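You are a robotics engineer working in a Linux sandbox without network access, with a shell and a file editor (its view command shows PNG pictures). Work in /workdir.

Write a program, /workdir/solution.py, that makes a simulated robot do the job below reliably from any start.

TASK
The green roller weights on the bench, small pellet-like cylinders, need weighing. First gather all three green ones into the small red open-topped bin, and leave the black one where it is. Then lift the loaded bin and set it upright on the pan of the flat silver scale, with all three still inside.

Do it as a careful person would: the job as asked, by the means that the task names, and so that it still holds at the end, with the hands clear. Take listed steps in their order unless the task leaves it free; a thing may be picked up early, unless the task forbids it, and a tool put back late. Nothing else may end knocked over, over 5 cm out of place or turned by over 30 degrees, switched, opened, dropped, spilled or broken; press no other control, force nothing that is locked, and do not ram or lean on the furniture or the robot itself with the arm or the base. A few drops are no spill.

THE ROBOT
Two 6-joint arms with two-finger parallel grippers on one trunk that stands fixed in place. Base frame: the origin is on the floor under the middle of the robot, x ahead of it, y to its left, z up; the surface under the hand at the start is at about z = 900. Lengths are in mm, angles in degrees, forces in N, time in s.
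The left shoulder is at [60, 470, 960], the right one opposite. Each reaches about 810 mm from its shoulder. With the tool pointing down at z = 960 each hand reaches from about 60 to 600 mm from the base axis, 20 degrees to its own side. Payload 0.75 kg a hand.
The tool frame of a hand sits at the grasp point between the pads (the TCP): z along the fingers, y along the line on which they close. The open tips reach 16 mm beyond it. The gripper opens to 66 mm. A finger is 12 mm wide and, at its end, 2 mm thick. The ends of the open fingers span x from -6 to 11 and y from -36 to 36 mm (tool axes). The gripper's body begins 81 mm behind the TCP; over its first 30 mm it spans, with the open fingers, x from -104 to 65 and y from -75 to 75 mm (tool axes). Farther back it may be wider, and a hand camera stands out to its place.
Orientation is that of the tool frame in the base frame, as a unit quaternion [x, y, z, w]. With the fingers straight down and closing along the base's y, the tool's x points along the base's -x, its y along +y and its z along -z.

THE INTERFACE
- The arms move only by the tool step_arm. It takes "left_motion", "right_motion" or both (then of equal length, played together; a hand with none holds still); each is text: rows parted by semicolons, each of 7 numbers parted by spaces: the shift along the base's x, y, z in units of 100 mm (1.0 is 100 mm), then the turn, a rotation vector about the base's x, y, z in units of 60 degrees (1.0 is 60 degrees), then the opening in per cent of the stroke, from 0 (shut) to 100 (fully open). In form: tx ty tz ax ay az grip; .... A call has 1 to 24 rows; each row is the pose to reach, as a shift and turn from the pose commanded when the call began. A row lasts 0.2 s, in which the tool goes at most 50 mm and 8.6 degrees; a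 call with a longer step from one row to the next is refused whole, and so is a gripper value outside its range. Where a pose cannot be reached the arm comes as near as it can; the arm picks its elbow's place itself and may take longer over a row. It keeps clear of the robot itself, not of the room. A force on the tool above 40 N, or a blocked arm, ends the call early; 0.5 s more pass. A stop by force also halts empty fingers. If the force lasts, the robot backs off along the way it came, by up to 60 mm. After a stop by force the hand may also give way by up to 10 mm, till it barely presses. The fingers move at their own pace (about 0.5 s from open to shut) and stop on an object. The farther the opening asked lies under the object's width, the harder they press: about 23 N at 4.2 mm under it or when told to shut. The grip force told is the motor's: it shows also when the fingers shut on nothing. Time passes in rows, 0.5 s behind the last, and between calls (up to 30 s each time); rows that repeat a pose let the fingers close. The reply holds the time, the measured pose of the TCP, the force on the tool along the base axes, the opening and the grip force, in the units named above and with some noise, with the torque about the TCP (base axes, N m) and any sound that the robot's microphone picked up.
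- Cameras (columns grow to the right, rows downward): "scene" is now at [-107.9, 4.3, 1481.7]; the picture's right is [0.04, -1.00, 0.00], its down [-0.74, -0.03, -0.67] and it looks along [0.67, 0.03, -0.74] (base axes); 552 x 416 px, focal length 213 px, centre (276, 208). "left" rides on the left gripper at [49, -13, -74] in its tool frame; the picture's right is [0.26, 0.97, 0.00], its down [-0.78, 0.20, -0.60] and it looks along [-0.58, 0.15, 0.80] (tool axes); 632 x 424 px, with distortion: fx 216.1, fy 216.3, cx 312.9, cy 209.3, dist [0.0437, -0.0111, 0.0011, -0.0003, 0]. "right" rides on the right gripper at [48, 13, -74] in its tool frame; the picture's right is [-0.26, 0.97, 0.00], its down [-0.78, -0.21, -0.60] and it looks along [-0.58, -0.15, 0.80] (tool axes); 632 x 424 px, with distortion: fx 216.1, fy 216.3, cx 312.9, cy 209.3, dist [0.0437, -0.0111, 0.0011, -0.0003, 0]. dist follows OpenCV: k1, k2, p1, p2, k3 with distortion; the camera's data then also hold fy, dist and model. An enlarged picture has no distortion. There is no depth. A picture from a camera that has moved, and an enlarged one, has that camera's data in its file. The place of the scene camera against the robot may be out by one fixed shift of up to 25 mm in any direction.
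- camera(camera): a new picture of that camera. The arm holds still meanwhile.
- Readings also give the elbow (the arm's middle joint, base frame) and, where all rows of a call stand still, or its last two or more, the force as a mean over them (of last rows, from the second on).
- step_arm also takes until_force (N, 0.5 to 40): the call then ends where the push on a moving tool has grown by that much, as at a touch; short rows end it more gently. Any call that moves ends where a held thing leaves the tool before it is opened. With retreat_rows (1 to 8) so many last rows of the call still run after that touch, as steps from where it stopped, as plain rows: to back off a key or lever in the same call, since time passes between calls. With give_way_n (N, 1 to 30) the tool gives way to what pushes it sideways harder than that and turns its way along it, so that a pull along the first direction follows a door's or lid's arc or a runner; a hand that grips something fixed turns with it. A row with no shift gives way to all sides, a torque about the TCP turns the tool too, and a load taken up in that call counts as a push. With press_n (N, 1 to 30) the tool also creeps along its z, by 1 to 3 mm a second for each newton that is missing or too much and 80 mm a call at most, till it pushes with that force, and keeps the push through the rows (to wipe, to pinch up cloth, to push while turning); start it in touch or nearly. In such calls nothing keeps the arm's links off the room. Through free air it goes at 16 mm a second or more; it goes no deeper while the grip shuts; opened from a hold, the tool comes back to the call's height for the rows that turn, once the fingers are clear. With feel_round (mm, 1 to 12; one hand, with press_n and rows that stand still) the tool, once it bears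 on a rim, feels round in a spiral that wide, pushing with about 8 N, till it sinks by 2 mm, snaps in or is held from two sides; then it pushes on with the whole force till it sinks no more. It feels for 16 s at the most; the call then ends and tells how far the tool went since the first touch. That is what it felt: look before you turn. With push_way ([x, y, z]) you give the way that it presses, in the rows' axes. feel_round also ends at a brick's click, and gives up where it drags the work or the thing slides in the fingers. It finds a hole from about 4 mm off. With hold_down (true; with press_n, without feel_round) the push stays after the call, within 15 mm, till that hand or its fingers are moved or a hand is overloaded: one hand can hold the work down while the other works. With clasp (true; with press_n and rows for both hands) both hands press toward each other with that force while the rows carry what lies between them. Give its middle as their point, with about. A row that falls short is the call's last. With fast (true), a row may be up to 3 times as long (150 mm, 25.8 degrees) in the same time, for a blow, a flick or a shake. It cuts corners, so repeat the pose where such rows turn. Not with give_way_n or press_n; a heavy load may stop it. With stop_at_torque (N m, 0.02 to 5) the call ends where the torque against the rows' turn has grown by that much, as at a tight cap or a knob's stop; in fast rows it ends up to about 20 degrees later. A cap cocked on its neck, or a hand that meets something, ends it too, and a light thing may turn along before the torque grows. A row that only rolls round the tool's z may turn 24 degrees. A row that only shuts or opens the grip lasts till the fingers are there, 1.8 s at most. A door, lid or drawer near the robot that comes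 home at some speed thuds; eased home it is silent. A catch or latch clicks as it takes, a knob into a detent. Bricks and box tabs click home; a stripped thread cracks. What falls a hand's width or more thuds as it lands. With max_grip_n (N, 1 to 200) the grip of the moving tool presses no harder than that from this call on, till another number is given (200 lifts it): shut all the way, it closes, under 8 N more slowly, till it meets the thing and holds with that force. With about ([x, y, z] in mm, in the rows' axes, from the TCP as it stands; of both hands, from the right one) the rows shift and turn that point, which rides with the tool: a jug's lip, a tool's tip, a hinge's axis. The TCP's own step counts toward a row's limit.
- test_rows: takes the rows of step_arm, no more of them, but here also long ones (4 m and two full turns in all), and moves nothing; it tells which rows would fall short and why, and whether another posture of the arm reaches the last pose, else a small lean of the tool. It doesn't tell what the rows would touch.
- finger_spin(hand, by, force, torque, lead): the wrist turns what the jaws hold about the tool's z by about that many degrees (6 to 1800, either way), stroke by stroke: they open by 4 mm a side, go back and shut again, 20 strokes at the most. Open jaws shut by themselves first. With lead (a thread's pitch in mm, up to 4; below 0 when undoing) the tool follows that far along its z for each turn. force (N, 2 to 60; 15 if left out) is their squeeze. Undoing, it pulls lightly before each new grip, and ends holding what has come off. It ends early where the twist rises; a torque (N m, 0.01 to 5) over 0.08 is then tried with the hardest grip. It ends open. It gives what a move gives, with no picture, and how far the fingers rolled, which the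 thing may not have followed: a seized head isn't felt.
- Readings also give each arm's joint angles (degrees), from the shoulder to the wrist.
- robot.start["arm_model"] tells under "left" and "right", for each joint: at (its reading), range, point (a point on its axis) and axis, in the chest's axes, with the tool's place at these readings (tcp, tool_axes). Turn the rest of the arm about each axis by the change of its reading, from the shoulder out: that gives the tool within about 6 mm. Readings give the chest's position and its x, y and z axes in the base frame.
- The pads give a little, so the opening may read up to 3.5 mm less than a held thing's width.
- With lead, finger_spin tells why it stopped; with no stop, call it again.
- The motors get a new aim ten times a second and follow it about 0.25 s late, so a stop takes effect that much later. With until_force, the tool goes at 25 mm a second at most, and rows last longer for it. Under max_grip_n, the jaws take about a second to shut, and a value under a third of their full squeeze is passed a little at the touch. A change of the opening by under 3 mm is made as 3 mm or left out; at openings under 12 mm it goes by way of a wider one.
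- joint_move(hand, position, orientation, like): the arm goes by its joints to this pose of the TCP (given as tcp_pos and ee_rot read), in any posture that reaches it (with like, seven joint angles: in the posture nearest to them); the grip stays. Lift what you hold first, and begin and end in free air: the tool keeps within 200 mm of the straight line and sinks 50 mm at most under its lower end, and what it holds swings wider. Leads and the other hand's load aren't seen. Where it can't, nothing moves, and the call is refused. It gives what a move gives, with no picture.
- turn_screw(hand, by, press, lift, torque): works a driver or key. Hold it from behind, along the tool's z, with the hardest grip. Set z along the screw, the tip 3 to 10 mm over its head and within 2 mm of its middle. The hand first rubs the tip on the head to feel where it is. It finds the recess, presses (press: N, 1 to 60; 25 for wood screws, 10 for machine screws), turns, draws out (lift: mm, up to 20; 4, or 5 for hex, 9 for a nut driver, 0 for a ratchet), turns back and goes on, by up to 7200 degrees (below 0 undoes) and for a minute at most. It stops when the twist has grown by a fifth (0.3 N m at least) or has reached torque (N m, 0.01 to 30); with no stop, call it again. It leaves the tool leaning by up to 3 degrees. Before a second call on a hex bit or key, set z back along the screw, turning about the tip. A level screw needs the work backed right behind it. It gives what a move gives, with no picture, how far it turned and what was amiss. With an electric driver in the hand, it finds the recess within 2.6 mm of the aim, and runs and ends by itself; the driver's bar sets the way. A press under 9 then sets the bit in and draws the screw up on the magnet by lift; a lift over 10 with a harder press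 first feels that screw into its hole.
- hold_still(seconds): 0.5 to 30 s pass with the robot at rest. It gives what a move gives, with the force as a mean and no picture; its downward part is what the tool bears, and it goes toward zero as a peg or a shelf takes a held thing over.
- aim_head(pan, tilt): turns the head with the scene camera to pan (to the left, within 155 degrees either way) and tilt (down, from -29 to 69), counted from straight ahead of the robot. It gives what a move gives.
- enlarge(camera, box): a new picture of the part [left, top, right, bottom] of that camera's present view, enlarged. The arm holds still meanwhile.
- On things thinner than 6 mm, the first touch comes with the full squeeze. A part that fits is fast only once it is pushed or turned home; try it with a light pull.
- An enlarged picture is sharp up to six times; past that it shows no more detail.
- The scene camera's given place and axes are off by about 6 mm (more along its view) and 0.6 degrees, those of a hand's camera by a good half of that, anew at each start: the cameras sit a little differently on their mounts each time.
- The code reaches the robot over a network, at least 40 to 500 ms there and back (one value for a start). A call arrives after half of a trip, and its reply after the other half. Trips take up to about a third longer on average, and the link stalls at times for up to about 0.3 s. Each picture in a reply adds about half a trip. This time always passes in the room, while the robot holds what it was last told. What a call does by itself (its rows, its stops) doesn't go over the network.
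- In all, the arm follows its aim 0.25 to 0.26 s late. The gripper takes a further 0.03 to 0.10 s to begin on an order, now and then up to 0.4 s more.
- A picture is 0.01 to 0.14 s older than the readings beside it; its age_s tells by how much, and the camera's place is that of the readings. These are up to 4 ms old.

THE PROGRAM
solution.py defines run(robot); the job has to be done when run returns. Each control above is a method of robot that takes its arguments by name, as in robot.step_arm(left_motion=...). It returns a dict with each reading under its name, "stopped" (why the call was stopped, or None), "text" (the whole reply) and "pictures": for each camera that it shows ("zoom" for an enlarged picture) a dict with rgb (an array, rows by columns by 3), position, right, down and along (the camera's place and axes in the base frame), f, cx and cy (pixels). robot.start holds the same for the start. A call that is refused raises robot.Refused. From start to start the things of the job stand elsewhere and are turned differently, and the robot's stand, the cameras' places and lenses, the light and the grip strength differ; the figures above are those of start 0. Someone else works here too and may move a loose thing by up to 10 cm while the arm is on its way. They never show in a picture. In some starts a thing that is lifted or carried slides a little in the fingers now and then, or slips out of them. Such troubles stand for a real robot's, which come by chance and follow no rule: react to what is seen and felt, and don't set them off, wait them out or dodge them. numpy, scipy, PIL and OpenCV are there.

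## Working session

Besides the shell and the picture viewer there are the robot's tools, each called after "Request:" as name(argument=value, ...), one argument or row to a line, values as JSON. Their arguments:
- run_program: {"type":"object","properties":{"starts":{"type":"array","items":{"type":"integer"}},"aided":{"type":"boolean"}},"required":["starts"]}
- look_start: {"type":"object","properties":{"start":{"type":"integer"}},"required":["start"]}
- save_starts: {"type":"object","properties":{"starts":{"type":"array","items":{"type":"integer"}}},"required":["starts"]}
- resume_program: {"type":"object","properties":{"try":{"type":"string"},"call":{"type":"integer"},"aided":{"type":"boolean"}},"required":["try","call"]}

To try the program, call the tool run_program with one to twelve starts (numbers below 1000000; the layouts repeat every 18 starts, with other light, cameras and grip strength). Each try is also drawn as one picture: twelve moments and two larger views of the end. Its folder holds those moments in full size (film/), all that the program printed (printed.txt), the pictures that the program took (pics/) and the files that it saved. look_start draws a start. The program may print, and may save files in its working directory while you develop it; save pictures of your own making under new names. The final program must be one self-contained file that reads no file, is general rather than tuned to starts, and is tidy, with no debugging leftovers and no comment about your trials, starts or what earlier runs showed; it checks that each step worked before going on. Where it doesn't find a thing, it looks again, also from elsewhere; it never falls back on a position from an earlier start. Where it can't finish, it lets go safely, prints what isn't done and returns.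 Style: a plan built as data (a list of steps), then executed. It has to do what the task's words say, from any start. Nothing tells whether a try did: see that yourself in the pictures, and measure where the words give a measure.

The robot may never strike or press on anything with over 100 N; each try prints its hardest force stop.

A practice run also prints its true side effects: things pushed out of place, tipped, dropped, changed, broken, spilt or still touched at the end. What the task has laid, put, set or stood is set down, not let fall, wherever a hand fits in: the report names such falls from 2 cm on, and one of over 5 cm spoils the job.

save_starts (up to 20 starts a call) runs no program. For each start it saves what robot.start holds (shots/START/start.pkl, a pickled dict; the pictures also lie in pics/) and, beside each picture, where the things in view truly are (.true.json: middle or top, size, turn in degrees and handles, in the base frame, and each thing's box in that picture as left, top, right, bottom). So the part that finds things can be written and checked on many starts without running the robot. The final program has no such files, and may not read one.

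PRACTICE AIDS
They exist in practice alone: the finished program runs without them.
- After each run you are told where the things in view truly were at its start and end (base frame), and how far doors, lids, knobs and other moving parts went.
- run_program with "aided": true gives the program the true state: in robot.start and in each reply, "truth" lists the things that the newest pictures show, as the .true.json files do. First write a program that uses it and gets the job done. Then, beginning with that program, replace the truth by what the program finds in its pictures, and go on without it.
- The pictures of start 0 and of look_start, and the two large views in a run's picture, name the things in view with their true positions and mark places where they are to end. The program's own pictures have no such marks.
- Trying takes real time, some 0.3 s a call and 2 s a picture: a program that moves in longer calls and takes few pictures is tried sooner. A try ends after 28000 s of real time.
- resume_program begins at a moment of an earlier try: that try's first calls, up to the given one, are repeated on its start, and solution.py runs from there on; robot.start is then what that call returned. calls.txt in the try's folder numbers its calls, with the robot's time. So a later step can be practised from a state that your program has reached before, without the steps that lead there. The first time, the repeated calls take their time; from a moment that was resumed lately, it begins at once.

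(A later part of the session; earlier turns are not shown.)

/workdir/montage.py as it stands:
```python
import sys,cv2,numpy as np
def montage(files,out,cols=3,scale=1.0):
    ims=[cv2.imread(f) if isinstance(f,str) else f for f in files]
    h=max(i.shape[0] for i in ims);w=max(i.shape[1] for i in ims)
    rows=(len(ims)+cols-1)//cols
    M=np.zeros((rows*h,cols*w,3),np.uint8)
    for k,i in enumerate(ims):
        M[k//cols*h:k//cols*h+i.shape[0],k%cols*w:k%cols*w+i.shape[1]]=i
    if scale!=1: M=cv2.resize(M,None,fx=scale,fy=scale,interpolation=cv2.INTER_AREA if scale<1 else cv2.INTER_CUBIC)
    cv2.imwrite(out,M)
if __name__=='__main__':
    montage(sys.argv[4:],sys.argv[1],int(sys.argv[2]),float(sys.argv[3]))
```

Request:
run_program(
  starts=[3,7,9,13],
)

```text
start 3: the program ran to its end; ended at 438 s after 236 calls; force stops 0; side effects: none; picture: runs/006_start3/film.png
truly, at the start (base frame, mm): sixteen gram roller weight middle [495.0, -129.0, 909.0], turned 51.0 degrees; parts bin middle [546.0, 45.0, 926.0], turned 162.0 degrees; sixteen gram roller weight middle [431.0, -105.0, 909.0], turned 120.0 degrees; sixteen gram roller weight middle [442.0, -199.0, 909.0], turned -39.0 degrees; parts scale pan top [528.0, 210.0, 918.0], turned -90.0 degrees; parts scale tare button middle [424.0, 155.0, 919.0], slid to -0.0 (shut 0.0, open 2.0); worn roller weight middle [440.0, 60.0, 909.0], turned 90.0 degrees; parts scale middle [510.0, 210.0, 909.0], turned -90.0 degrees; cloth middle [484.0, -504.0, 905.0], its own corners [[526.0, -553.0, 901.0], [528.0, -546.0, 902.0], [531.0, -543.0, 903.0], [525.0, -546.0, 906.0]], 29% lying open; solder reel middle [460.0, -952.0, 937.0], turned -90.0 degrees; soldering iron lead middle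 [611.0, -627.0, 906.0]
truly, at the end (base frame, mm): sixteen gram roller weight middle [535.0, 178.0, 930.0], turned 48.0 degrees; parts bin middle [521.0, 210.0, 944.0], turned 177.0 degrees; sixteen gram roller weight middle [544.0, 222.0, 930.0], turned 175.0 degrees; sixteen gram roller weight middle [507.0, 204.0, 930.0], turned 30.0 degrees; parts scale pan top [528.0, 210.0, 918.0], turned -90.0 degrees; parts scale tare button middle [424.0, 155.0, 919.0], slid to -0.0 (shut 0.0, open 2.0); flat lead battery middle [520.0, 550.0, 959.0], turned -90.0 degrees; cloth middle [484.0, -504.0, 905.0], its own corners [[526.0, -553.0, 901.0], [528.0, -546.0, 902.0], [531.0, -543.0, 903.0], [525.0, -546.0, 906.0]], 29% lying open; parts scale middle [510.0, 210.0, 909.0], turned -90.0 degrees; worn roller weight middle [440.0, 60.0, 909.0], turned 90.0 degrees
truly, parts that move: parts scale tare button slides from 0 (shut) to 2 (open) mm: -0 at the start, -0 to -0 on the way, -0 at the end; load key slides from 0 (shut) to 4 (open) mm: -0 at the start, -0 to -0 on the way, -0 at the end; charger mode dial turns from 0 (shut) to 120 (open) degrees: 0 at the start, 0 to 0 on the way, 0 at the end; injector fuel head turns from 0 (shut) to 85 (open) degrees: 85 at the start, 85 to 85 on the way, 85 at the end; injector test key slides from 0 (shut) to 4 (open) mm: -0 at the start, -0 to -0 on the way, -0 at the end
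175 take stock: the bin was moved
181 take stock: the bin was moved
187 take stock: the bin was moved
193 take stock: the bin was moved
199 take stock: the bin was moved
205 take stock: the bin was moved
211 take stock: the bin was moved
217 take stock: the bin was moved
223 take stock: the bin was moved
229 take stock: the bin was moved
235 take stock: the bin was moved
236 Not done: only 0 of 3 green rollers are seen in the bin; the bin does not stand on the pan

start 7: the program ran to its end; ended at 392 s after 224 calls; force stops 0; side effects: none; picture: runs/006_start7/film.png
truly, at the start (base frame, mm): sixteen gram roller weight middle [544.0, -53.0, 909.0], turned -21.0 degrees; parts bin middle [651.0, -174.0, 926.0], turned 112.0 degrees; sixteen gram roller weight middle [479.0, -79.0, 909.0], turned -89.0 degrees; sixteen gram roller weight middle [430.0, -163.0, 909.0], turned -109.0 degrees; parts scale pan top [528.0, 110.0, 918.0], turned -90.0 degrees; flat lead battery middle [520.0, 450.0, 959.0], turned -90.0 degrees; worn roller weight middle [440.0, -40.0, 909.0], turned 90.0 degrees; parts scale tare button middle [424.0, 55.0, 919.0], slid to -0.0 (shut 0.0, open 2.0); charging plug middle [730.0, 380.0, 942.0], turned 90.0 degrees; parts scale middle [510.0, 110.0, 909.0], turned -90.0 degrees; charging plug lead middle [704.0, 288.0, 910.0]; first aid cabinet door middle [401.0, 656.0, 1530.0], turned to 0.0 degrees (shut 0.0, open 105.0); charger mode dial middle [790.0, 330.0, 969.0], turned to 0.0 degrees (shut 0.0, open 120.0)
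truly, at the end (base frame, mm): sixteen gram roller weight middle [564.0, 113.0, 932.0], turned 74.0 degrees; parts bin middle [526.0, 118.0, 944.0], turned 87.0 degrees; sixteen gram roller weight middle [555.0, 84.0, 933.0], turned 133.0 degrees; sixteen gram roller weight middle [741.0, 190.0, 912.0], turned 49.0 degrees; parts scale pan top [528.0, 110.0, 918.0], turned -90.0 degrees; flat lead battery middle [520.0, 450.0, 959.0], turned -90.0 degrees; cloth middle [484.0, -604.0, 905.0], its own corners [[525.0, -653.0, 901.0], [528.0, -647.0, 902.0], [531.0, -643.0, 903.0], [524.0, -647.0, 906.0]], 29% lying open; parts scale tare button middle [424.0, 55.0, 919.0], slid to -0.0 (shut 0.0, open 2.0); parts scale middle [510.0, 110.0, 909.0], turned -90.0 degrees; worn roller weight middle [440.0, -40.0, 909.0], turned 90.0 degrees
truly, parts that move: parts scale tare button slides from 0 (shut) to 2 (open) mm: -0 at the start, -0 to -0 on the way, -0 at the end; first aid cabinet door turns from 0 (shut) to 105 (open) degrees: 0 at the start, 0 to 0 on the way, 0 at the end; charger mode dial turns from 0 (shut) to 120 (open) degrees: 0 at the start, 0 to 0 on the way, 0 at the end; injector test key slides from 0 (shut) to 4 (open) mm: -0 at the start, -0 to -0 on the way, -0 at the end; injector fuel head turns from 0 (shut) to 85 (open) degrees: 85 at the start, 85 to 85 on the way, 85 at the end; load key slides from 0 (shut) to 4 (open) mm: -0 at the start, -0 to -0 on the way, -0 at the end; springs drawer slides from 0 (shut) to 115 (open) mm: -0 at the start, -0 to -0 on the way, -0 at the end; oil seals drawer slides from 0 (shut) to 115 (open) mm: 0 at the start, 0 to 0 on the way, 0 at the end
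78 set it into the bin: the bin was moved
163 set it on the pan: the bin does not show all the rollers
169 take stock: the bin was moved
175 take stock: the bin was moved
181 take stock: the bin was moved
187 take stock: the bin was moved
193 take stock: the bin was moved
199 take stock: the bin was moved
205 take stock: the bin was moved
211 take stock: the bin was moved
217 take stock: the bin was moved
223 take stock: the bin was moved
224 Not done: only 0 of 3 green rollers are seen in the bin; the bin does not stand on the pan

start 9: the program ran to its end; ended at 396 s after 228 calls; force stops 0; side effects: none; picture: runs/006_start9/film.png
truly, at the start (base frame, mm): sixteen gram roller weight middle [613.0, -155.0, 909.0], turned 27.0 degrees; parts bin middle [515.0, -113.0, 926.0], turned 0.0 degrees; sixteen gram roller weight middle [395.0, -51.0, 909.0], turned -11.0 degrees; sixteen gram roller weight middle [384.0, -107.0, 909.0], turned -6.0 degrees; parts scale pan top [478.0, 160.0, 918.0], turned -90.0 degrees; parts scale tare button middle [374.0, 105.0, 919.0], slid to -0.0 (shut 0.0, open 2.0); worn roller weight middle [390.0, 10.0, 909.0], turned 90.0 degrees; parts scale middle [460.0, 160.0, 909.0], turned -90.0 degrees; cloth middle [434.0, -554.0, 905.0], its own corners [[475.0, -603.0, 901.0], [478.0, -597.0, 902.0], [481.0, -593.0, 903.0], [474.0, -597.0, 906.0]], 29% lying open
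truly, at the end (base frame, mm): sixteen gram roller weight middle [444.0, 152.0, 930.0], turned -50.0 degrees; parts bin middle [466.0, 172.0, 944.0], turned 2.0 degrees; sixteen gram roller weight middle [497.0, 159.0, 930.0], turned -67.0 degrees; sixteen gram roller weight middle [466.0, 189.0, 930.0], turned -9.0 degrees; parts scale pan top [478.0, 160.0, 918.0], turned -90.0 degrees; flat lead battery middle [470.0, 500.0, 959.0], turned -90.0 degrees; cloth middle [434.0, -554.0, 905.0], its own corners [[475.0, -603.0, 901.0], [478.0, -597.0, 902.0], [481.0, -593.0, 903.0], [474.0, -597.0, 906.0]], 29% lying open; parts scale tare button middle [374.0, 105.0, 919.0], slid to -0.0 (shut 0.0, open 2.0); parts scale middle [460.0, 160.0, 909.0], turned -90.0 degrees; charging plug lead middle [654.0, 338.0, 910.0]; worn roller weight middle [390.0, 10.0, 909.0], turned 90.0 degrees; charging plug middle [680.0, 430.0, 942.0], turned 90.0 degrees
truly, parts that move: parts scale tare button slides from 0 (shut) to 2 (open) mm: -0 at the start, -0 to -0 on the way, -0 at the end; injector test key slides from 0 (shut) to 4 (open) mm: -0 at the start, -0 to -0 on the way, -0 at the end; injector fuel head turns from 0 (shut) to 85 (open) degrees: 85 at the start, 85 to 85 on the way, 85 at the end; load key slides from 0 (shut) to 4 (open) mm: -0 at the start, -0 to -0 on the way, -0 at the end; charger mode dial turns from 0 (shut) to 120 (open) degrees: 0 at the start, 0 to 0 on the way, 0 at the end
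81 pick up a roller: the roller is not where it was
173 take stock: the bin was moved
179 take stock: the bin was moved
185 take stock: the bin was moved
191 take stock: the bin was moved
197 take stock: the bin was moved
203 take stock: the bin was moved
209 take stock: the bin was moved
215 take stock: the bin was moved
221 take stock: the bin was moved
227 take stock: the bin was moved
228 Not done: only 0 of 3 green rollers are seen in the bin; the bin does not stand on the pan

start 13: the program ran to its end; ended at 382 s after 212 calls; force stops 0; side effects: none; picture: runs/006_start13/film.png
truly, at the start (base frame, mm): sixteen gram roller weight middle [579.0, -103.0, 909.0], turned 75.0 degrees; parts bin middle [476.0, -86.0, 926.0], turned -114.0 degrees; sixteen gram roller weight middle [339.0, -79.0, 909.0], turned -155.0 degrees; sixteen gram roller weight middle [309.0, 6.0, 909.0], turned -148.0 degrees; parts scale pan top [428.0, 210.0, 918.0], turned -90.0 degrees; parts scale tare button middle [324.0, 155.0, 919.0], slid to -0.0 (shut 0.0, open 2.0); worn roller weight middle [340.0, 60.0, 909.0], turned 90.0 degrees; parts scale middle [410.0, 210.0, 909.0], turned -90.0 degrees; test plug lead middle [606.0, 67.0, 910.0]; cloth middle [384.0, -504.0, 905.0], its own corners [[425.0, -553.0, 901.0], [428.0, -547.0, 902.0], [431.0, -543.0, 903.0], [424.0, -547.0, 906.0]], 29% lying open; test plug middle [630.0, 160.0, 942.0], turned 90.0 degrees; injector fuel head middle [735.0, -200.0, 1172.0], turned to 85.0 degrees (shut 0.0, open 85.0); injector test key middle [700.0, -300.0, 949.0], slid to -0.0 (shut 0.0, open 4.0)
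truly, at the end (base frame, mm): sixteen gram roller weight middle [500.0, -93.0, 912.0], turned -18.0 degrees; parts bin middle [473.0, -90.0, 926.0], turned -112.0 degrees; sixteen gram roller weight middle [470.0, -64.0, 912.0], turned -150.0 degrees; sixteen gram roller weight middle [471.0, -100.0, 912.0], turned -162.0 degrees; parts scale pan top [428.0, 210.0, 918.0], turned -90.0 degrees; cloth middle [384.0, -504.0, 905.0], its own corners [[425.0, -553.0, 901.0], [428.0, -547.0, 902.0], [431.0, -543.0, 903.0], [424.0, -547.0, 906.0]], 29% lying open; flat lead battery middle [420.0, 550.0, 959.0], turned -90.0 degrees; parts scale middle [410.0, 210.0, 909.0], turned -90.0 degrees; parts scale tare button middle [324.0, 155.0, 919.0], slid to -0.0 (shut 0.0, open 2.0); worn roller weight middle [340.0, 60.0, 909.0], turned 90.0 degrees; charging plug lead middle [604.0, 388.0, 910.0]; soldering iron lead middle [511.0, -628.0, 906.0]; charging plug middle [630.0, 480.0, 942.0], turned 90.0 degrees; charger mode dial middle [690.0, 430.0, 969.0], turned to 0.0 degrees (shut 0.0, open 120.0)
truly, parts that move: parts scale tare button slides from 0 (shut) to 2 (open) mm: -0 at the start, -0 to -0 on the way, -0 at the end; injector fuel head turns from 0 (shut) to 85 (open) degrees: 85 at the start, 85 to 85 on the way, 85 at the end; injector test key slides from 0 (shut) to 4 (open) mm: -0 at the start, -0 to -0 on the way, -0 at the end; charger mode dial turns from 0 (shut) to 120 (open) degrees: 0 at the start, 0 to 0 on the way, 0 at the end; load key slides from 0 (shut) to 4 (open) mm: -0 at the start, -0 to -0 on the way, -0 at the end
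112 lift the bin: the bin was moved
121 lift the bin: the bin was moved
130 lift the bin: the bin was moved
139 lift the bin: the bin was moved
148 lift the bin: the bin was moved
157 lift the bin: the bin was moved
166 lift the bin: the bin was moved
175 lift the bin: the bin was moved
184 lift the bin: the bin was moved
193 lift the bin: the bin was moved
202 lift the bin: the bin was moved
211 lift the bin: the bin was moved
212 Not done: the bin does not stand on the pan
```

```bash
cd /workdir; cut -c1-200 runs/006_start3/trace.txt | head -130
```

```text
0 line up the cameras
7   scene bin [548.6 61.0 908.0] [161.3 0.63 0.98]
7   scale [509.7 228.5 918.0] [-0.48 0.94]
7   greens ([431.4 -90.0 909.0] 0.89 False) ([442.4 -184.7 909.0] 0.88 False) ([431.3 -90.0 909.0] 0.88 False) ([495.4 -114.4 909.0] 0.87 False) ([495.4 -114.4 909.0] 0.81 False)
9   hand bin left [510.0 95.2 1022.0] [536.1 40.9 905.1] [-12.4 -20.2 5.1] [-4.8 1.5 0.96] 0.96
11   hand bin left [506.1 77.2 1026.7] [540.8 51.6 903.2] [1.5 0.89 1.5] [-0.17 -0.15 0.04] 0.97
14   hand bin right [496.6 -1.2 1013.4] [545.5 41.4 896.7] [5.0 -10.6 -6.3] [1.1 2.2 1.6] 0.95
16   hand bin right [502.0 -6.4 1013.2] [550.0 39.5 898.5] [-0.06 0.19 0.58] [-0.11 0.05 0.07] 0.95
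18   scene bin [548.1 60.9 900.5] [161.4 0.40 0.98]
18 registered [-8.1 -9.0 -5.0] 903.05 [4.7 2.1 0.00] [-2.3 -0.87 0.00]
18 take stock
21   scene bin [540.6 52.0 903.0] [161.3 0.65 0.98]
21   scale [500.3 219.0 921.0] [-0.08 0.93]
21   greens ([434.1 -193.8 912.0] 0.87 False) ([423.1 -99.2 912.0] 0.86 False) ([487.1 -123.5 912.0] 0.85 False) ([423.1 -99.4 912.0] 0.83 False) ([487.1 -123.8 912.0] 0.78 False)
23   hand bin left [499.6 87.0 1025.9] [540.3 51.9 902.6] [-0.25 -0.13 -0.46] [0.32 -0.02 1.3] 0.96
23   hand greens ([425.9 -102.6 912.0] 0.80 False False)
23 pick up a roller
23   pick merit 7.09
25   hand roller left [433.6 -105.4 905.5] [10.5 -6.3 -6.6] [-1.7 3.6 117.6] False
26   sink 1 [-1.7 -1.0 -1.0] [0.06 -0.15 -0.22]
27   hand roller left [433.5 -104.5 907.8] [-0.16 0.93 2.3] [4.3 2.4 63.2] False
28   sink 1 [-1.9 -0.07 -0.50] [0.12 -0.05 -0.23]
29   hand roller left [433.6 -104.0 908.9] [0.08 0.47 1.1] [3.6 2.1 34.5] False
30   sink 1 [-0.11 -0.03 0.07] [-0.06 -0.22 -0.39]
31   hand roller left [433.9 -104.7 909.3] [0.31 -0.62 0.33] [4.7 0.35 11.3] False
32   gripped 21.40 [4.7 0.35 11.3]
34 set it into the bin
34   slot 3.61 [-24.0 -14.0 12.0] 30.00 0.15
36   hand bin left [519.7 73.5 1020.7] [544.5 49.0 895.3] [4.3 -2.2 -7.4] [-0.42 2.3 0.24] 0.98
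38   sink 2 [0.73 -0.89 1.4] [-0.31 -0.21 -0.10]
39   hand bin left [544.5 65.4 978.9] [548.6 49.3 896.9] [-0.82 -0.58 0.66] [-0.02 -0.75 -0.21] 0.98
41   sink 2 [0.39 0.43 -1.9] [-0.07 0.22 0.06]
44   sink 3 [0.87 0.12 1.7] [0.25 -0.39 -0.10]
49   hand bin left [511.9 77.1 1028.3] [542.1 55.5 901.1] [-5.4 6.2 4.2] [-0.33 -0.82 0.90] 0.97
49   hand greens ([495.3 -119.0 912.0] 0.59 False False) ([565.8 61.6 912.5] 0.55 False True)
49 pick up a far roller
50   pick merit 10.00
52   hand roller right [440.4 -198.2 905.2] [6.3 -4.4 -6.9] [-5.1 -5.3 106.6] False
53   sink 1 [-0.12 2.5 2.4] [-0.15 -0.19 0.23]
54   hand roller right [442.6 -200.5 904.7] [2.2 -2.3 -0.52] [5.8 -4.8 69.2] False
56   sink 2 [0.63 0.38 0.18] [0.24 -0.17 -0.05]
57   hand roller right [444.0 -201.8 905.7] [1.4 -1.3 1.1] [4.5 -1.9 34.6] False
58   sink 1 [-0.73 -1.00 1.1] [-0.04 0.24 0.02]
59   hand roller right [444.5 -202.2 906.5] [0.46 -0.41 0.81] [3.1 -0.46 12.4] False
60   gripped 21.40 [3.1 -0.46 12.4]
62 leave it for the other hand
64   sink 1 [1.4 1.9 1.8] [-0.03 -0.14 -0.04]
66   sink 2 [-0.58 1.7 1.1] [0.20 -0.17 0.24]
69 pick up a roller
70   pick merit 9.70
72   hand roller left [406.5 2.5 907.2] [-1.5 6.5 -4.9] [2.9 3.6 105.3] False
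73   sink 1 [-2.7 -1.6 -1.1] [0.25 0.05 -0.22]
74   hand roller left [407.1 2.3 907.5] [0.57 -0.26 0.33] [3.5 3.5 65.5] False
76   sink 2 [0.72 -0.71 0.52] [-0.48 0.06 0.08]
77   hand roller left [407.5 2.3 908.8] [0.41 -0.02 1.3] [5.6 0.26 34.7] False
79   sink 2 [1.3 0.09 0.67] [-0.14 -0.20 0.33]
80   hand roller left [406.9 2.2 909.1] [-0.62 -0.07 0.30] [6.1 -1.3 11.2] False
81   gripped 21.80 [6.1 -1.3 11.2]
83 set it into the bin
83   slot 0.63 [12.0 6.0 13.0] 20.00 5.19
85   hand bin left [497.1 64.6 1020.2] [539.2 57.5 895.2] [-1.1 1.3 -5.3] [3.0 0.67 0.44] 0.96
87   sink 2 [0.97 0.97 -0.82] [0.34 0.10 0.51]
88   hand bin left [508.6 55.2 982.7] [539.3 51.6 897.8] [-1.3 0.55 1.6] [-2.0 -0.26 -0.80] 0.96
90   sink 2 [-0.70 0.39 -20.5] [-0.13 0.05 -0.38]
93   sink 3 [1.2 -0.54 1.9] [-0.15 -0.51 -0.05]
98   hand bin left [511.6 75.1 1035.5] [534.6 57.3 900.5] [-4.4 2.6 2.9] [-0.43 -0.39 -0.44] 0.96
98   hand greens ([493.6 -122.9 912.0] 0.61 False False) ([519.0 54.9 912.2] 0.56 False True) ([559.0 63.4 912.2] 0.59 False True)
98 pick up a far roller
99   pick merit 10.00
101   hand roller right [494.2 -129.6 905.4] [7.0 -6.1 -6.6] [-5.4 -7.1 107.0] False
102   sink 1 [-3.7 3.3 1.4] [0.12 -0.03 0.11]
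103   hand roller right [496.5 -131.0 905.1] [2.3 -1.4 -0.30] [3.2 -7.8 68.6] False
105   sink 2 [1.3 0.32 -1.6] [0.10 -0.02 0.15]
106   hand roller right [497.3 -132.5 906.4] [0.78 -1.5 1.3] [4.9 -1.1 32.5] False
108   sink 2 [-1.3 -1.2 1.1] [-0.24 0.01 -0.19]
109   hand roller right [498.1 -133.1 906.5] [0.86 -0.53 0.09] [2.4 -0.77 13.1] False
110   gripped 21.40 [2.4 -0.77 13.1]
112 leave it for the other hand
115   sink 2 [-1.9 -0.26 -4.7] [-0.63 0.45 0.27]
117   sink 2 [0.84 0.56 0.58] [0.21 -0.15 0.09]
120 pick up a roller
121   pick merit 9.70
123   hand roller left [408.5 -0.95 907.4] [0.51 3.1 -4.7] [-0.47 2.6 104.8] False
124   sink 1 [-3.7 -1.0 -0.26] [-0.01 -0.05 -0.29]
125   hand roller left [409.1 -0.62 907.9] [0.60 0.32 0.51] [3.4 4.9 66.5] False
126   sink 1 [-0.98 1.6 -0.28] [0.09 -0.05 -0.16]
127   hand roller left [409.5 -0.39 908.6] [0.39 0.23 0.71] [2.7 0.42 35.7] False
128   sink 1 [-0.18 1.9 0.66] [0.15 -0.06 0.11]
129   hand roller left [409.2 -0.65 909.4] [-0.27 -0.25 0.77] [3.6 -1.2 12.1] False
130   gripped 21.40 [3.6 -1.2 12.1]
132 set it into the bin
132   slot -0.92 [-16.0 30.0 13.0] 30.00 5.08
134   hand bin left [526.4 75.7 1021.7] [537.7 57.1 905.3] [4.0 -1.2 5.1] [-0.01 -1.2 0.60] 0.95
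136   sink 2 [0.41 -0.64 -0.43] [-0.17 -0.07 -0.17]
137   hand bin left [534.4 57.1 987.5] [535.5 58.6 905.9] [0.26 1.4 0.76] [0.51 1.4 -1.0] 0.96
139   sink 2 [0.74 0.16 -0.65] [-0.01 -0.06 0.14]
140   sink 1 [-1.2 -0.58 0.83] [0.01 0.25 -0.04]
145   hand bin left [509.0 82.9 1059.1] [533.6 59.3 899.3] [-3.8 1.5 -6.6] [-0.46 -0.13 0.87] 0.95
145   hand greens ([517.4 57.8 911.1] 0.58 False True) ([557.9 66.2 911.1] 0.53 False True) ([538.5 25.7 911.1] 0.56 False True)
145 lift the bin
147   hand bin left [449.9 31.6 998.5] [533.1 69.5 894.7] [-0.18 8.9 -4.4] [1.5 0.67 2.0] 0.94
149   sink 2 [1.0 0.42 0.13] [-0.38 0.21 0.10]
150   hand bin left [495.4 24.9 964.5] [534.0 66.6 895.3] [-0.37 -0.09 0.51] [0.19 0.05 0.15] 0.97
151   sink 1 [-1.5 1.1 -1.0] [0.23 0.25 0.29]
152   gripped 2.00
156   held bin [535.7 65.7 941.1] [-0.13 1.1 -0.21] [-0.25 0.67 0.15] 0.72 0.92
156 set it on the pan
157   scale again [0.23 -0.42 0.00]
159   held bin [519.6 217.5 956.5] [0.07 -0.20 0.76] [-0.14 -0.99 -0.20] 1.48 0.97
161   sink 2 [-1.9 1.0 -0.63] [-0.11 0.24 0.30]
162   held bin [516.2 219.3 932.7] [0.01 0.09 0.03] [0.35 -0.14 0.00] 0.24 0.96
164   sink 2 [-0.04 -0.32 -1.0] [0.00 -0.20 -0.31]
169   hand bin left [516.7 217.1 1069.1] [523.9 206.3 917.1] [5.4 -12.2 -4.0] [-3.9 -1.5 -3.0] 0.94
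169   hand greens ([505.5 210.8 928.5] 0.73 False True) ([543.5 228.2 928.5] 0.62 False True) ([533.4 184.8 928.5] 0.61 False True)
169 set down what is held
169 take stock
173   scene bin [476.8 206.2 923.5] [-90.9 3.6 0.79]
173   scale [499.9 219.8 921.0] [179.5 0.56]
173   greens ([543.3 232.5 930.0] 0.68 False)
175   hand bin left [482.8 202.7 1054.7] [523.3 212.5 912.3] [46.4 6.4 -8.8] [2.7 0.07 -1.3] 0.91
175 PRINT take stock: the bin was moved
175 set down what is held
175 take stock
179   scene bin [477.2 206.2 923.3] [-91.0 3.4 0.80]
179   scale [499.9 219.7 921.0] [179.5 0.57]
179   greens ([543.3 232.5 930.0] 0.69 False)
181   hand bin left [483.6 202.9 1053.1] [523.1 206.3 910.6] [45.9 0.06 -10.5] [0.69 -0.30 -1.2] 0.92
181 PRINT take stock: the bin was moved
181 set down what is held
181 take stock
```

```bash
cd /workdir; awk '$1<171' runs/006_start7/trace.txt | cut -c1-200
```

```text
0 line up the cameras
7   scene bin [651.4 -177.0 916.8] [111.7 0.62 0.97]
7   scale [505.2 109.4 918.0] [-0.38 0.94]
7   greens ([428.4 -163.7 909.0] 0.80 False) ([476.8 -79.5 909.0] 0.78 False) ([542.6 -53.1 909.0] 0.74 False) ([476.8 -79.7 909.0] 0.73 False) ([542.6 -53.4 909.0] 0.63 False)
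9   hand bin right [603.8 -201.3 1021.5] [654.4 -173.3 899.6] [3.0 3.8 -0.38] [-2.7 -0.75 3.5] 0.96
11   hand bin right [612.5 -188.3 1027.9] [653.7 -168.5 900.4] [1.00 -0.85 0.07] [-0.71 0.04 -0.36] 0.97
14   hand bin left [524.6 -29.6 1014.2] [655.4 -182.4 909.1] [1.7 -15.5 8.4] [0.30 2.8 -1.6] 0.85
16   hand bin left [525.9 -40.4 1020.6] [661.5 -182.4 917.5] [1.2 0.61 1.1] [-3.2 -1.7 1.1] 0.89
18   scene bin [651.6 -177.1 899.9] [111.7 0.60 0.97]
18 registered [2.4 10.2 -16.1] 900.69 [2.6 1.4 0.00] [3.4 -0.80 0.00]
18 take stock
21   scene bin [653.8 -166.9 900.7] [111.7 0.62 0.97]
21   scale [508.2 119.5 918.7] [-0.36 0.94]
21   greens ([431.1 -154.0 909.7] 0.74 False) ([480.1 -69.5 909.7] 0.69 False) ([480.1 -70.0 909.7] 0.68 False) ([545.1 -43.9 909.7] 0.65 False) ([545.1 -43.3 909.7] 0.64 False)
23   hand bin right [607.5 -191.7 1022.7] [653.2 -166.7 900.7] [-0.60 0.16 -0.02] [-0.03 -0.01 3.1] 0.96
23   hand greens
23 pick up a roller
23   pick merit 9.40
25   hand roller right [432.8 -154.4 905.9] [1.7 -0.38 -3.8] [4.0 -0.70 102.3] False
27   sink 2 [-1.3 -0.38 -1.3] [0.10 -0.17 0.27]
28   hand roller right [432.0 -155.4 906.4] [-0.81 -0.99 0.47] [3.9 -1.1 65.2] False
30   sink 2 [1.3 -0.49 -3.4] [0.02 -0.21 0.14]
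31   hand roller right [431.1 -156.8 907.2] [-0.90 -1.4 0.86] [4.8 0.08 31.3] False
32   sink 1 [-1.3 -1.3 -0.16] [-0.37 0.15 0.21]
33   hand roller right [431.1 -157.8 907.4] [0.03 -1.0 0.14] [3.2 -0.94 12.2] False
34   gripped 21.80 [3.2 -0.94 12.2]
36 set it into the bin
36   slot -2.29 [12.0 -18.0 13.9] 35.00 10.29
38   hand bin right [618.0 -186.5 1015.8] [654.4 -167.4 901.1] [1.3 -0.70 0.41] [0.57 -1.7 -0.02] 0.97
41   sink 3 [-0.21 -0.06 -1.8] [-0.23 -0.05 0.25]
42   hand bin right [629.4 -176.8 978.1] [651.1 -168.4 899.9] [0.13 0.13 0.02] [0.14 -0.15 0.41] 0.98
44   sink 2 [1.1 0.80 -1.0] [0.25 -0.15 -0.26]
45   sink 1 [0.13 0.57 -0.14] [0.15 0.13 0.16]
50   hand bin right [606.6 -193.2 1046.8] [640.6 -170.7 900.5] [-10.3 -2.2 0.70] [1.5 1.7 1.3] 0.96
50   hand greens ([654.9 -154.7 913.1] 0.60 False True)
50 pick up a roller
50   pick merit 9.40
52   hand roller right [481.5 -73.2 905.4] [1.4 -3.8 -4.3] [0.87 -2.3 94.1] False
54   sink 2 [0.65 0.18 0.31] [0.45 -0.18 -0.09]
55   hand roller right [481.1 -73.5 905.9] [-0.46 -0.32 0.53] [5.7 0.19 66.2] False
57   sink 2 [1.7 -0.64 -6.7] [-0.01 0.02 -0.06]
58   hand roller right [480.2 -74.0 906.8] [-0.84 -0.44 0.85] [2.9 1.9 28.5] False
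59   sink 1 [-0.37 -0.29 0.37] [-0.11 -0.16 0.16]
60   hand roller right [480.0 -74.2 907.1] [-0.28 -0.20 0.35] [4.3 -0.32 12.0] False
61   gripped 21.20 [4.3 -0.32 12.0]
63 set it into the bin
63   slot -2.95 [-32.0 10.0 13.0] 30.00 5.00
65   hand bin right [602.6 -231.3 1017.5] [642.1 -173.8 898.7] [-2.9 0.62 -2.4] [-0.70 0.10 0.83] 0.96
67   sink 2 [1.2 0.53 0.16] [-0.13 -0.40 0.20]
68   hand bin right [617.9 -220.5 982.5] [642.0 -172.9 899.8] [-0.26 -0.55 0.33] [-0.23 -0.64 -0.25] 0.97
70   sink 2 [0.77 1.1 -0.43] [-0.09 -0.14 0.12]
73   sink 3 [1.7 0.34 6.2] [0.29 -0.79 0.17]
78   hand bin right [599.3 -193.6 1049.9] [635.7 -200.0 901.7] [-5.3 -27.4 2.0] [0.69 0.43 3.6] 0.95
78 PRINT set it into the bin: the bin was moved
78 set down what is held
78 take stock
82   scene bin [637.2 -198.8 900.2] [117.3 0.60 0.97]
82   scale [508.2 119.6 918.7] [-0.38 0.94]
82   greens ([545.1 -43.9 909.7] 0.65 False) ([545.1 -43.3 909.7] 0.64 False) ([644.5 -180.1 912.7] 0.20 False)
84   hand bin right [589.9 -223.6 1023.1] [634.8 -202.0 899.8] [-2.4 -3.2 -0.84] [-1.3 0.22 3.8] 0.95
84   hand greens ([537.8 -51.8 909.7] 0.22 False False) ([635.5 -214.9 912.5] 0.64 False True) ([643.7 -184.4 912.5] 0.64 False True)
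84 pick up a roller
84   pick merit 8.72
86   hand roller right [547.0 -44.9 904.9] [1.9 -1.0 -4.8] [7.3 -2.6 107.1] False
87   sink 1 [-1.7 0.35 1.4] [-0.04 -0.13 0.28]
88   hand roller right [546.3 -46.0 906.0] [-0.65 -1.1 1.1] [5.0 -2.0 67.0] False
90   sink 2 [0.20 0.41 -1.1] [-0.04 0.01 0.04]
91   hand roller right [545.8 -47.3 907.1] [-0.53 -1.3 1.1] [5.2 -0.96 33.7] False
92   sink 1 [0.21 -1.2 -0.32] [-0.02 0.02 -0.07]
93   hand roller right [545.7 -48.3 907.2] [-0.10 -1.0 0.12] [4.3 0.28 11.5] False
94   gripped 21.60 [4.3 0.28 11.5]
96 set it into the bin
96   slot -2.57 [32.0 6.0 12.0] 25.00 0.12
98   hand bin right [579.1 -195.4 1008.4] [637.3 -198.9 899.8] [2.1 0.43 -0.69] [-0.55 -0.96 -0.32] 0.95
101   sink 3 [1.1 0.82 -5.1] [-0.01 -0.07 0.08]
102   hand bin right [590.1 -187.2 977.9] [635.7 -198.6 899.1] [0.26 -0.76 0.31] [0.27 -0.32 0.18] 0.96
104   sink 2 [-0.99 -0.15 -1.3] [-0.19 0.27 0.03]
107   sink 3 [1.8 0.31 3.1] [0.49 -0.23 -0.27]
112   hand bin right [599.6 -214.8 1047.9] [615.3 -183.7 900.1] [-20.0 15.2 1.2] [1.1 2.3 -7.6] 0.95
112   hand greens ([609.3 -177.2 912.1] 0.83 False True) ([634.4 -175.9 912.1] 0.64 False True) ([630.8 -212.6 912.1] 0.67 False True)
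112 lift the bin
114   hand bin right [563.3 -160.7 997.9] [623.2 -184.6 900.7] [2.2 2.5 0.56] [0.15 -0.86 0.54] 0.94
116   sink 2 [-0.16 -0.07 0.23] [0.27 -0.32 0.05]
117   hand bin right [581.5 -149.7 976.2] [621.2 -185.4 901.2] [-0.56 -0.62 1.3] [0.43 -0.23 0.15] 0.94
118   sink 1 [-0.93 -0.34 -1.4] [-0.32 0.13 -0.13]
119   gripped 1.80
124   held bin [624.4 -185.3 936.9] [1.5 -0.66 -6.1] [-0.47 0.21 0.01] 0.51 0.93
124 leave it for the other hand
126   held bin [420.5 -113.3 955.8] [-0.64 -0.63 2.2] [-1.1 -0.57 -0.47] 3.54 0.93
129   sink 3 [-0.89 -0.90 3.7] [0.43 -0.14 0.12]
130   held bin [414.0 -110.8 912.1] [-5.2 1.8 -4.2] [1.7 15.9 1.1] 16.00 0.93
134   sink 4 [0.14 0.03 2.4] [0.37 -0.05 -0.30]
139   hand bin right [427.1 -102.6 1050.8] [402.8 -114.4 898.1] [-17.2 -2.4 -2.6] [0.51 0.71 -0.38] 0.95
139   hand greens ([403.6 -151.6 909.9] 0.83 False True) ([396.5 -102.0 909.9] 0.84 False True) ([421.4 -110.0 909.9] 0.74 False True)
139 lift the bin
142   hand bin left [349.1 -38.6 1010.1] [405.5 -114.6 894.7] [0.77 1.1 -3.2] [3.3 -0.93 1.4] 0.92
143   sink 1 [0.97 1.7 -1.6] [-0.10 -0.27 -0.19]
144   hand bin left [352.7 -92.9 967.1] [399.0 -120.5 900.6] [-4.7 0.62 2.2] [-0.19 0.50 -0.45] 0.93
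145   sink 1 [0.50 -0.50 -0.59] [0.16 -0.04 0.06]
146   gripped 1.80
150   held bin [399.0 -121.5 939.9] [0.36 0.95 -0.53] [-0.69 -0.11 0.35] 0.61 0.90
150 set it on the pan
151   scale again [-1.1 1.8 0.00]
153   held bin [526.3 122.3 955.4] [-0.45 1.6 -1.0] [0.11 1.5 -0.83] 2.23 0.94
154   sink 1 [-0.24 2.5 2.5] [-0.28 -0.15 -0.68]
155   held bin [524.9 123.0 933.9] [0.39 -0.09 0.14] [-0.30 -0.30 0.47] 0.73 0.90
158   sink 3 [-0.67 -0.48 4.4] [-0.44 -0.33 0.10]
163   hand bin left [504.1 136.7 1064.6] [535.1 110.2 918.0] [10.0 -11.5 -0.68] [1.5 -2.1 0.87] 0.93
163   hand greens ([569.5 104.0 930.2] 0.60 True True)
163 PRINT set it on the pan: the bin does not show all the rollers
163 set down what is held
163 take stock
167   scene bin [453.6 119.9 950.0] [-90.9 6.0 0.89]
167   scale [507.8 119.5 918.7] [179.6 0.61]
167   greens ([743.8 197.7 912.2] 0.56 True) ([565.3 122.7 930.2] 0.51 True) ([565.3 123.3 930.2] 0.46 True) ([557.4 102.0 930.2] 0.23 True) ([578.4 104.5 927.7] 0.22 False)
169   hand bin left [442.0 132.7 1083.9] [529.1 112.3 921.5] [75.5 -7.6 -28.5] [-2.1 -4.7 3.7] 0.83
169 PRINT take stock: the bin was moved
169 set down what is held
169 take stock
```

```bash
cd /workdir; ls runs/006_start7/pics | grep png | tr '\n' ' ' | tail -c 700; python3 montage.py m1.png 3 0.8 runs/006_start3/pics/173_zoom.png runs/006_start3/pics/171_zoom.png runs/006_start7/pics/167_zoom.png runs/006_start7/pics/153_left.png runs/006_start7/pics/155_left.png runs/006_start7/pics/163_left.png runs/006_start7/pics/126_right.png runs/006_start7/pics/130_right.png runs/006_start7/pics/139_right.png
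```

```text
.png 140_right.png 143_right.png 151_right.png 154_right.png 158_right.png 169_right.png 172_left.png 175_left.png 181_left.png 182_zoom.png 185_left.png 187_left.png 196_left.png 198_zoom.png 199_zoom.png 200_zoom.png 202_left.png 205_zoom.png 206_zoom.png 207_zoom.png 209_left.png 211_zoom.png 212_zoom.png 213_zoom.png 216_left.png 218_zoom.png 219_zoom.png 220_zoom.png 222_left.png 224_zoom.png 225_zoom.png 226_zoom.png 229_left.png 231_zoom.png 232_zoom.png 233_zoom.png 235_left.png 238_zoom.png 239_zoom.png 240_zoom.png 242_left.png 244_zoom.png 245_zoom.png 246_zoom.png 248_left.png 251_zoom.png 252_zoom.png 253_zoom.png 255_left.png 257_zoom.png 258_zoom.png 259_zoom.png 261_left.png [ WARN:0@0.011] global loadsave.cpp:275 findDecoder imread_('runs/006_start3/pics/173_zoom.png'): can't open/read file: check file path/integrity
[ WARN:0@0.012] global loadsave.cpp:275 findDecoder imread_('runs/006_start3/pics/171_zoom.png'): can't open/read file: check file path/integrity
[ WARN:0@0.012] global loadsave.cpp:275 findDecoder imread_('runs/006_start7/pics/167_zoom.png'): can't open/read file: check file path/integrity
[ WARN:0@0.012] global loadsave.cpp:275 findDecoder imread_('runs/006_start7/pics/153_left.png'): can't open/read file: check file path/integrity
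[ WARN:0@0.012] global loadsave.cpp:275 findDecoder imread_('runs/006_start7/pics/155_left.png'): can't open/read file: check file path/integrity
[ WARN:0@0.012] global loadsave.cpp:275 findDecoder imread_('runs/006_start7/pics/163_left.png'): can't open/read file: check file path/integrity
[ WARN:0@0.023] global loadsave.cpp:275 findDecoder imread_('runs/006_start7/pics/130_right.png'): can't open/read file: check file path/integrity
[ WARN:0@0.023] global loadsave.cpp:275 findDecoder imread_('runs/006_start7/pics/139_right.png'): can't open/read file: check file path/integrity
Traceback (most recent call last):
  File "/workdir/montage.py", line 12, in <module>
    montage(sys.argv[4:],sys.argv[1],int(sys.argv[2]),float(sys.argv[3]))
    ~~~~~~~^^^^^^^^^^^^^^^^^^^^^^^^^^^^^^^^^^^^^^^^^^^^^^^^^^^^^^^^^^^^^^
  File "/workdir/montage.py", line 4, in montage
    h=max(i.shape[0] for i in ims);w=max(i.shape[1] for i in ims)
  File "/workdir/montage.py", line 4, in <genexpr>
    h=max(i.shape[0] for i in ims);w=max(i.shape[1] for i in ims)
          ^^^^^^^
AttributeError: 'NoneType' object has no attribute 'shape'
```

View /workdir/m1.png

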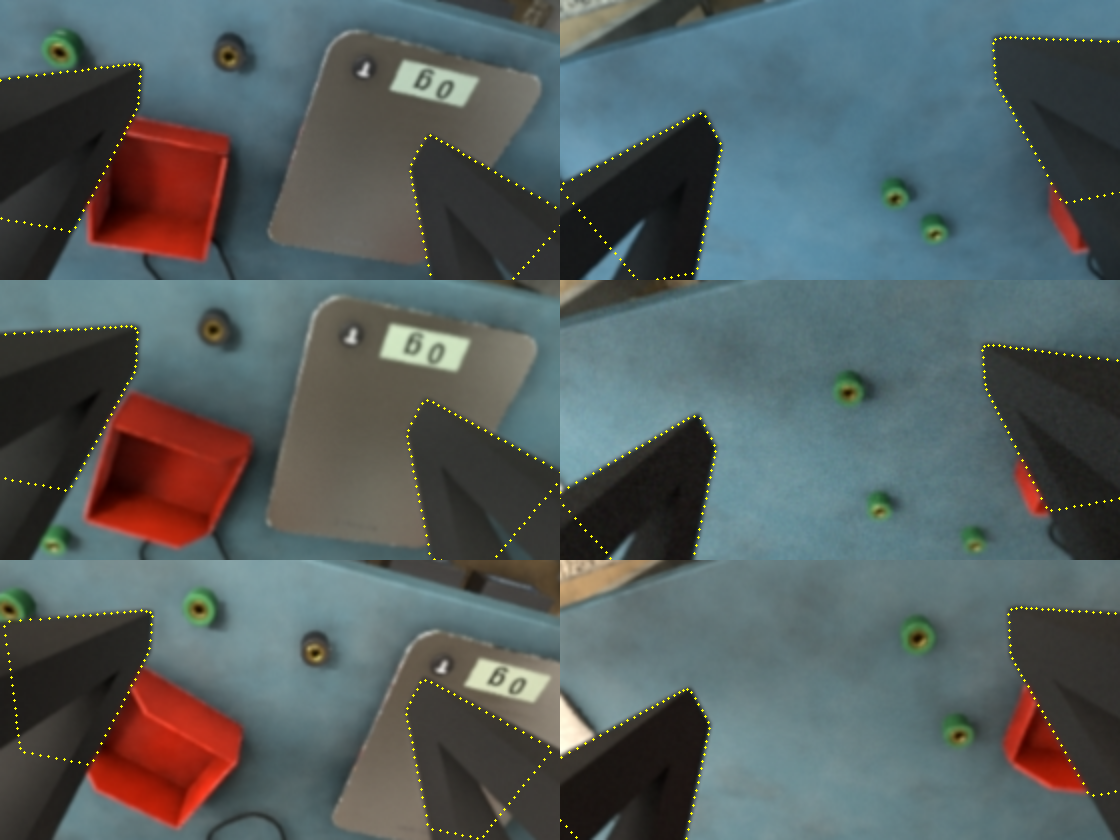

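```bash
cd /workdir; cat > dev/rp.py <<'E'
"""helpers: load(run) -> start, log (1-based list with rgb filled); pic(run, call) -> file; Replay robot"""
import pickle,glob,os,re,sys,numpy as np,cv2
sys.path.insert(0,'/workdir')
def files(run):
    fs=[f for f in glob.glob(f'/workdir/runs/{run}/pics/*.png') if not os.path.basename(f).startswith('000')]
    return sorted(fs,key=lambda f:int(os.path.basename(f).split('_')[0]))
_C={}
def load(run):
    if run not in _C:
        start,log=pickle.load(open(f'/workdir/runs/{run}/log.pkl','rb')); fs=iter(files(run)); names={}
        for i,(n,k,r) in enumerate(log):
            if isinstance(r,dict):
                for c,p in r['pictures'].items():
                    f=next(fs); assert f.endswith(c+'.png'),(f,c); names[i+1]=f
                    p['rgb']=cv2.imread(f)[...,::-1].copy()
        _C[run]=(start,[None]+log,names)
    return _C[run]
def pic(run,call): return load(run)[2][call]
class Done(BaseException): pass
class Replay:
    class Refused(Exception): pass
    def __init__(s,run,upto=10**9): s.start,s.log,_=load(run); s.i=0; s.upto=min(upto,len(s.log)-1)
    def __getattr__(s,n):
        def f(**k):
            s.i+=1
            if s.i>s.upto or s.log[s.i][0]!=n: raise Done(s.i)
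            r=s.log[s.i][2]
            if isinstance(r,str): raise s.Refused(r)
            return r
        return f
def source(): return ''.join(open(f).read() for f in sorted(glob.glob('/workdir/src/*.py')))+open('/workdir/dev/wrap.py').read()
if __name__=='__main__':
    from montage import montage
    out,cols,scale=sys.argv[1:4]
    montage([pic(a.split(':')[0],int(c)) for a in sys.argv[4:] for c in a.split(':')[1].split(',')],out,int(cols),float(scale))
E
python3 dev/rp.py m1.png 3 0.7 006_start3:173,171 006_start7:167,153,155,163,126,130,139
```

```text
(no output)
```

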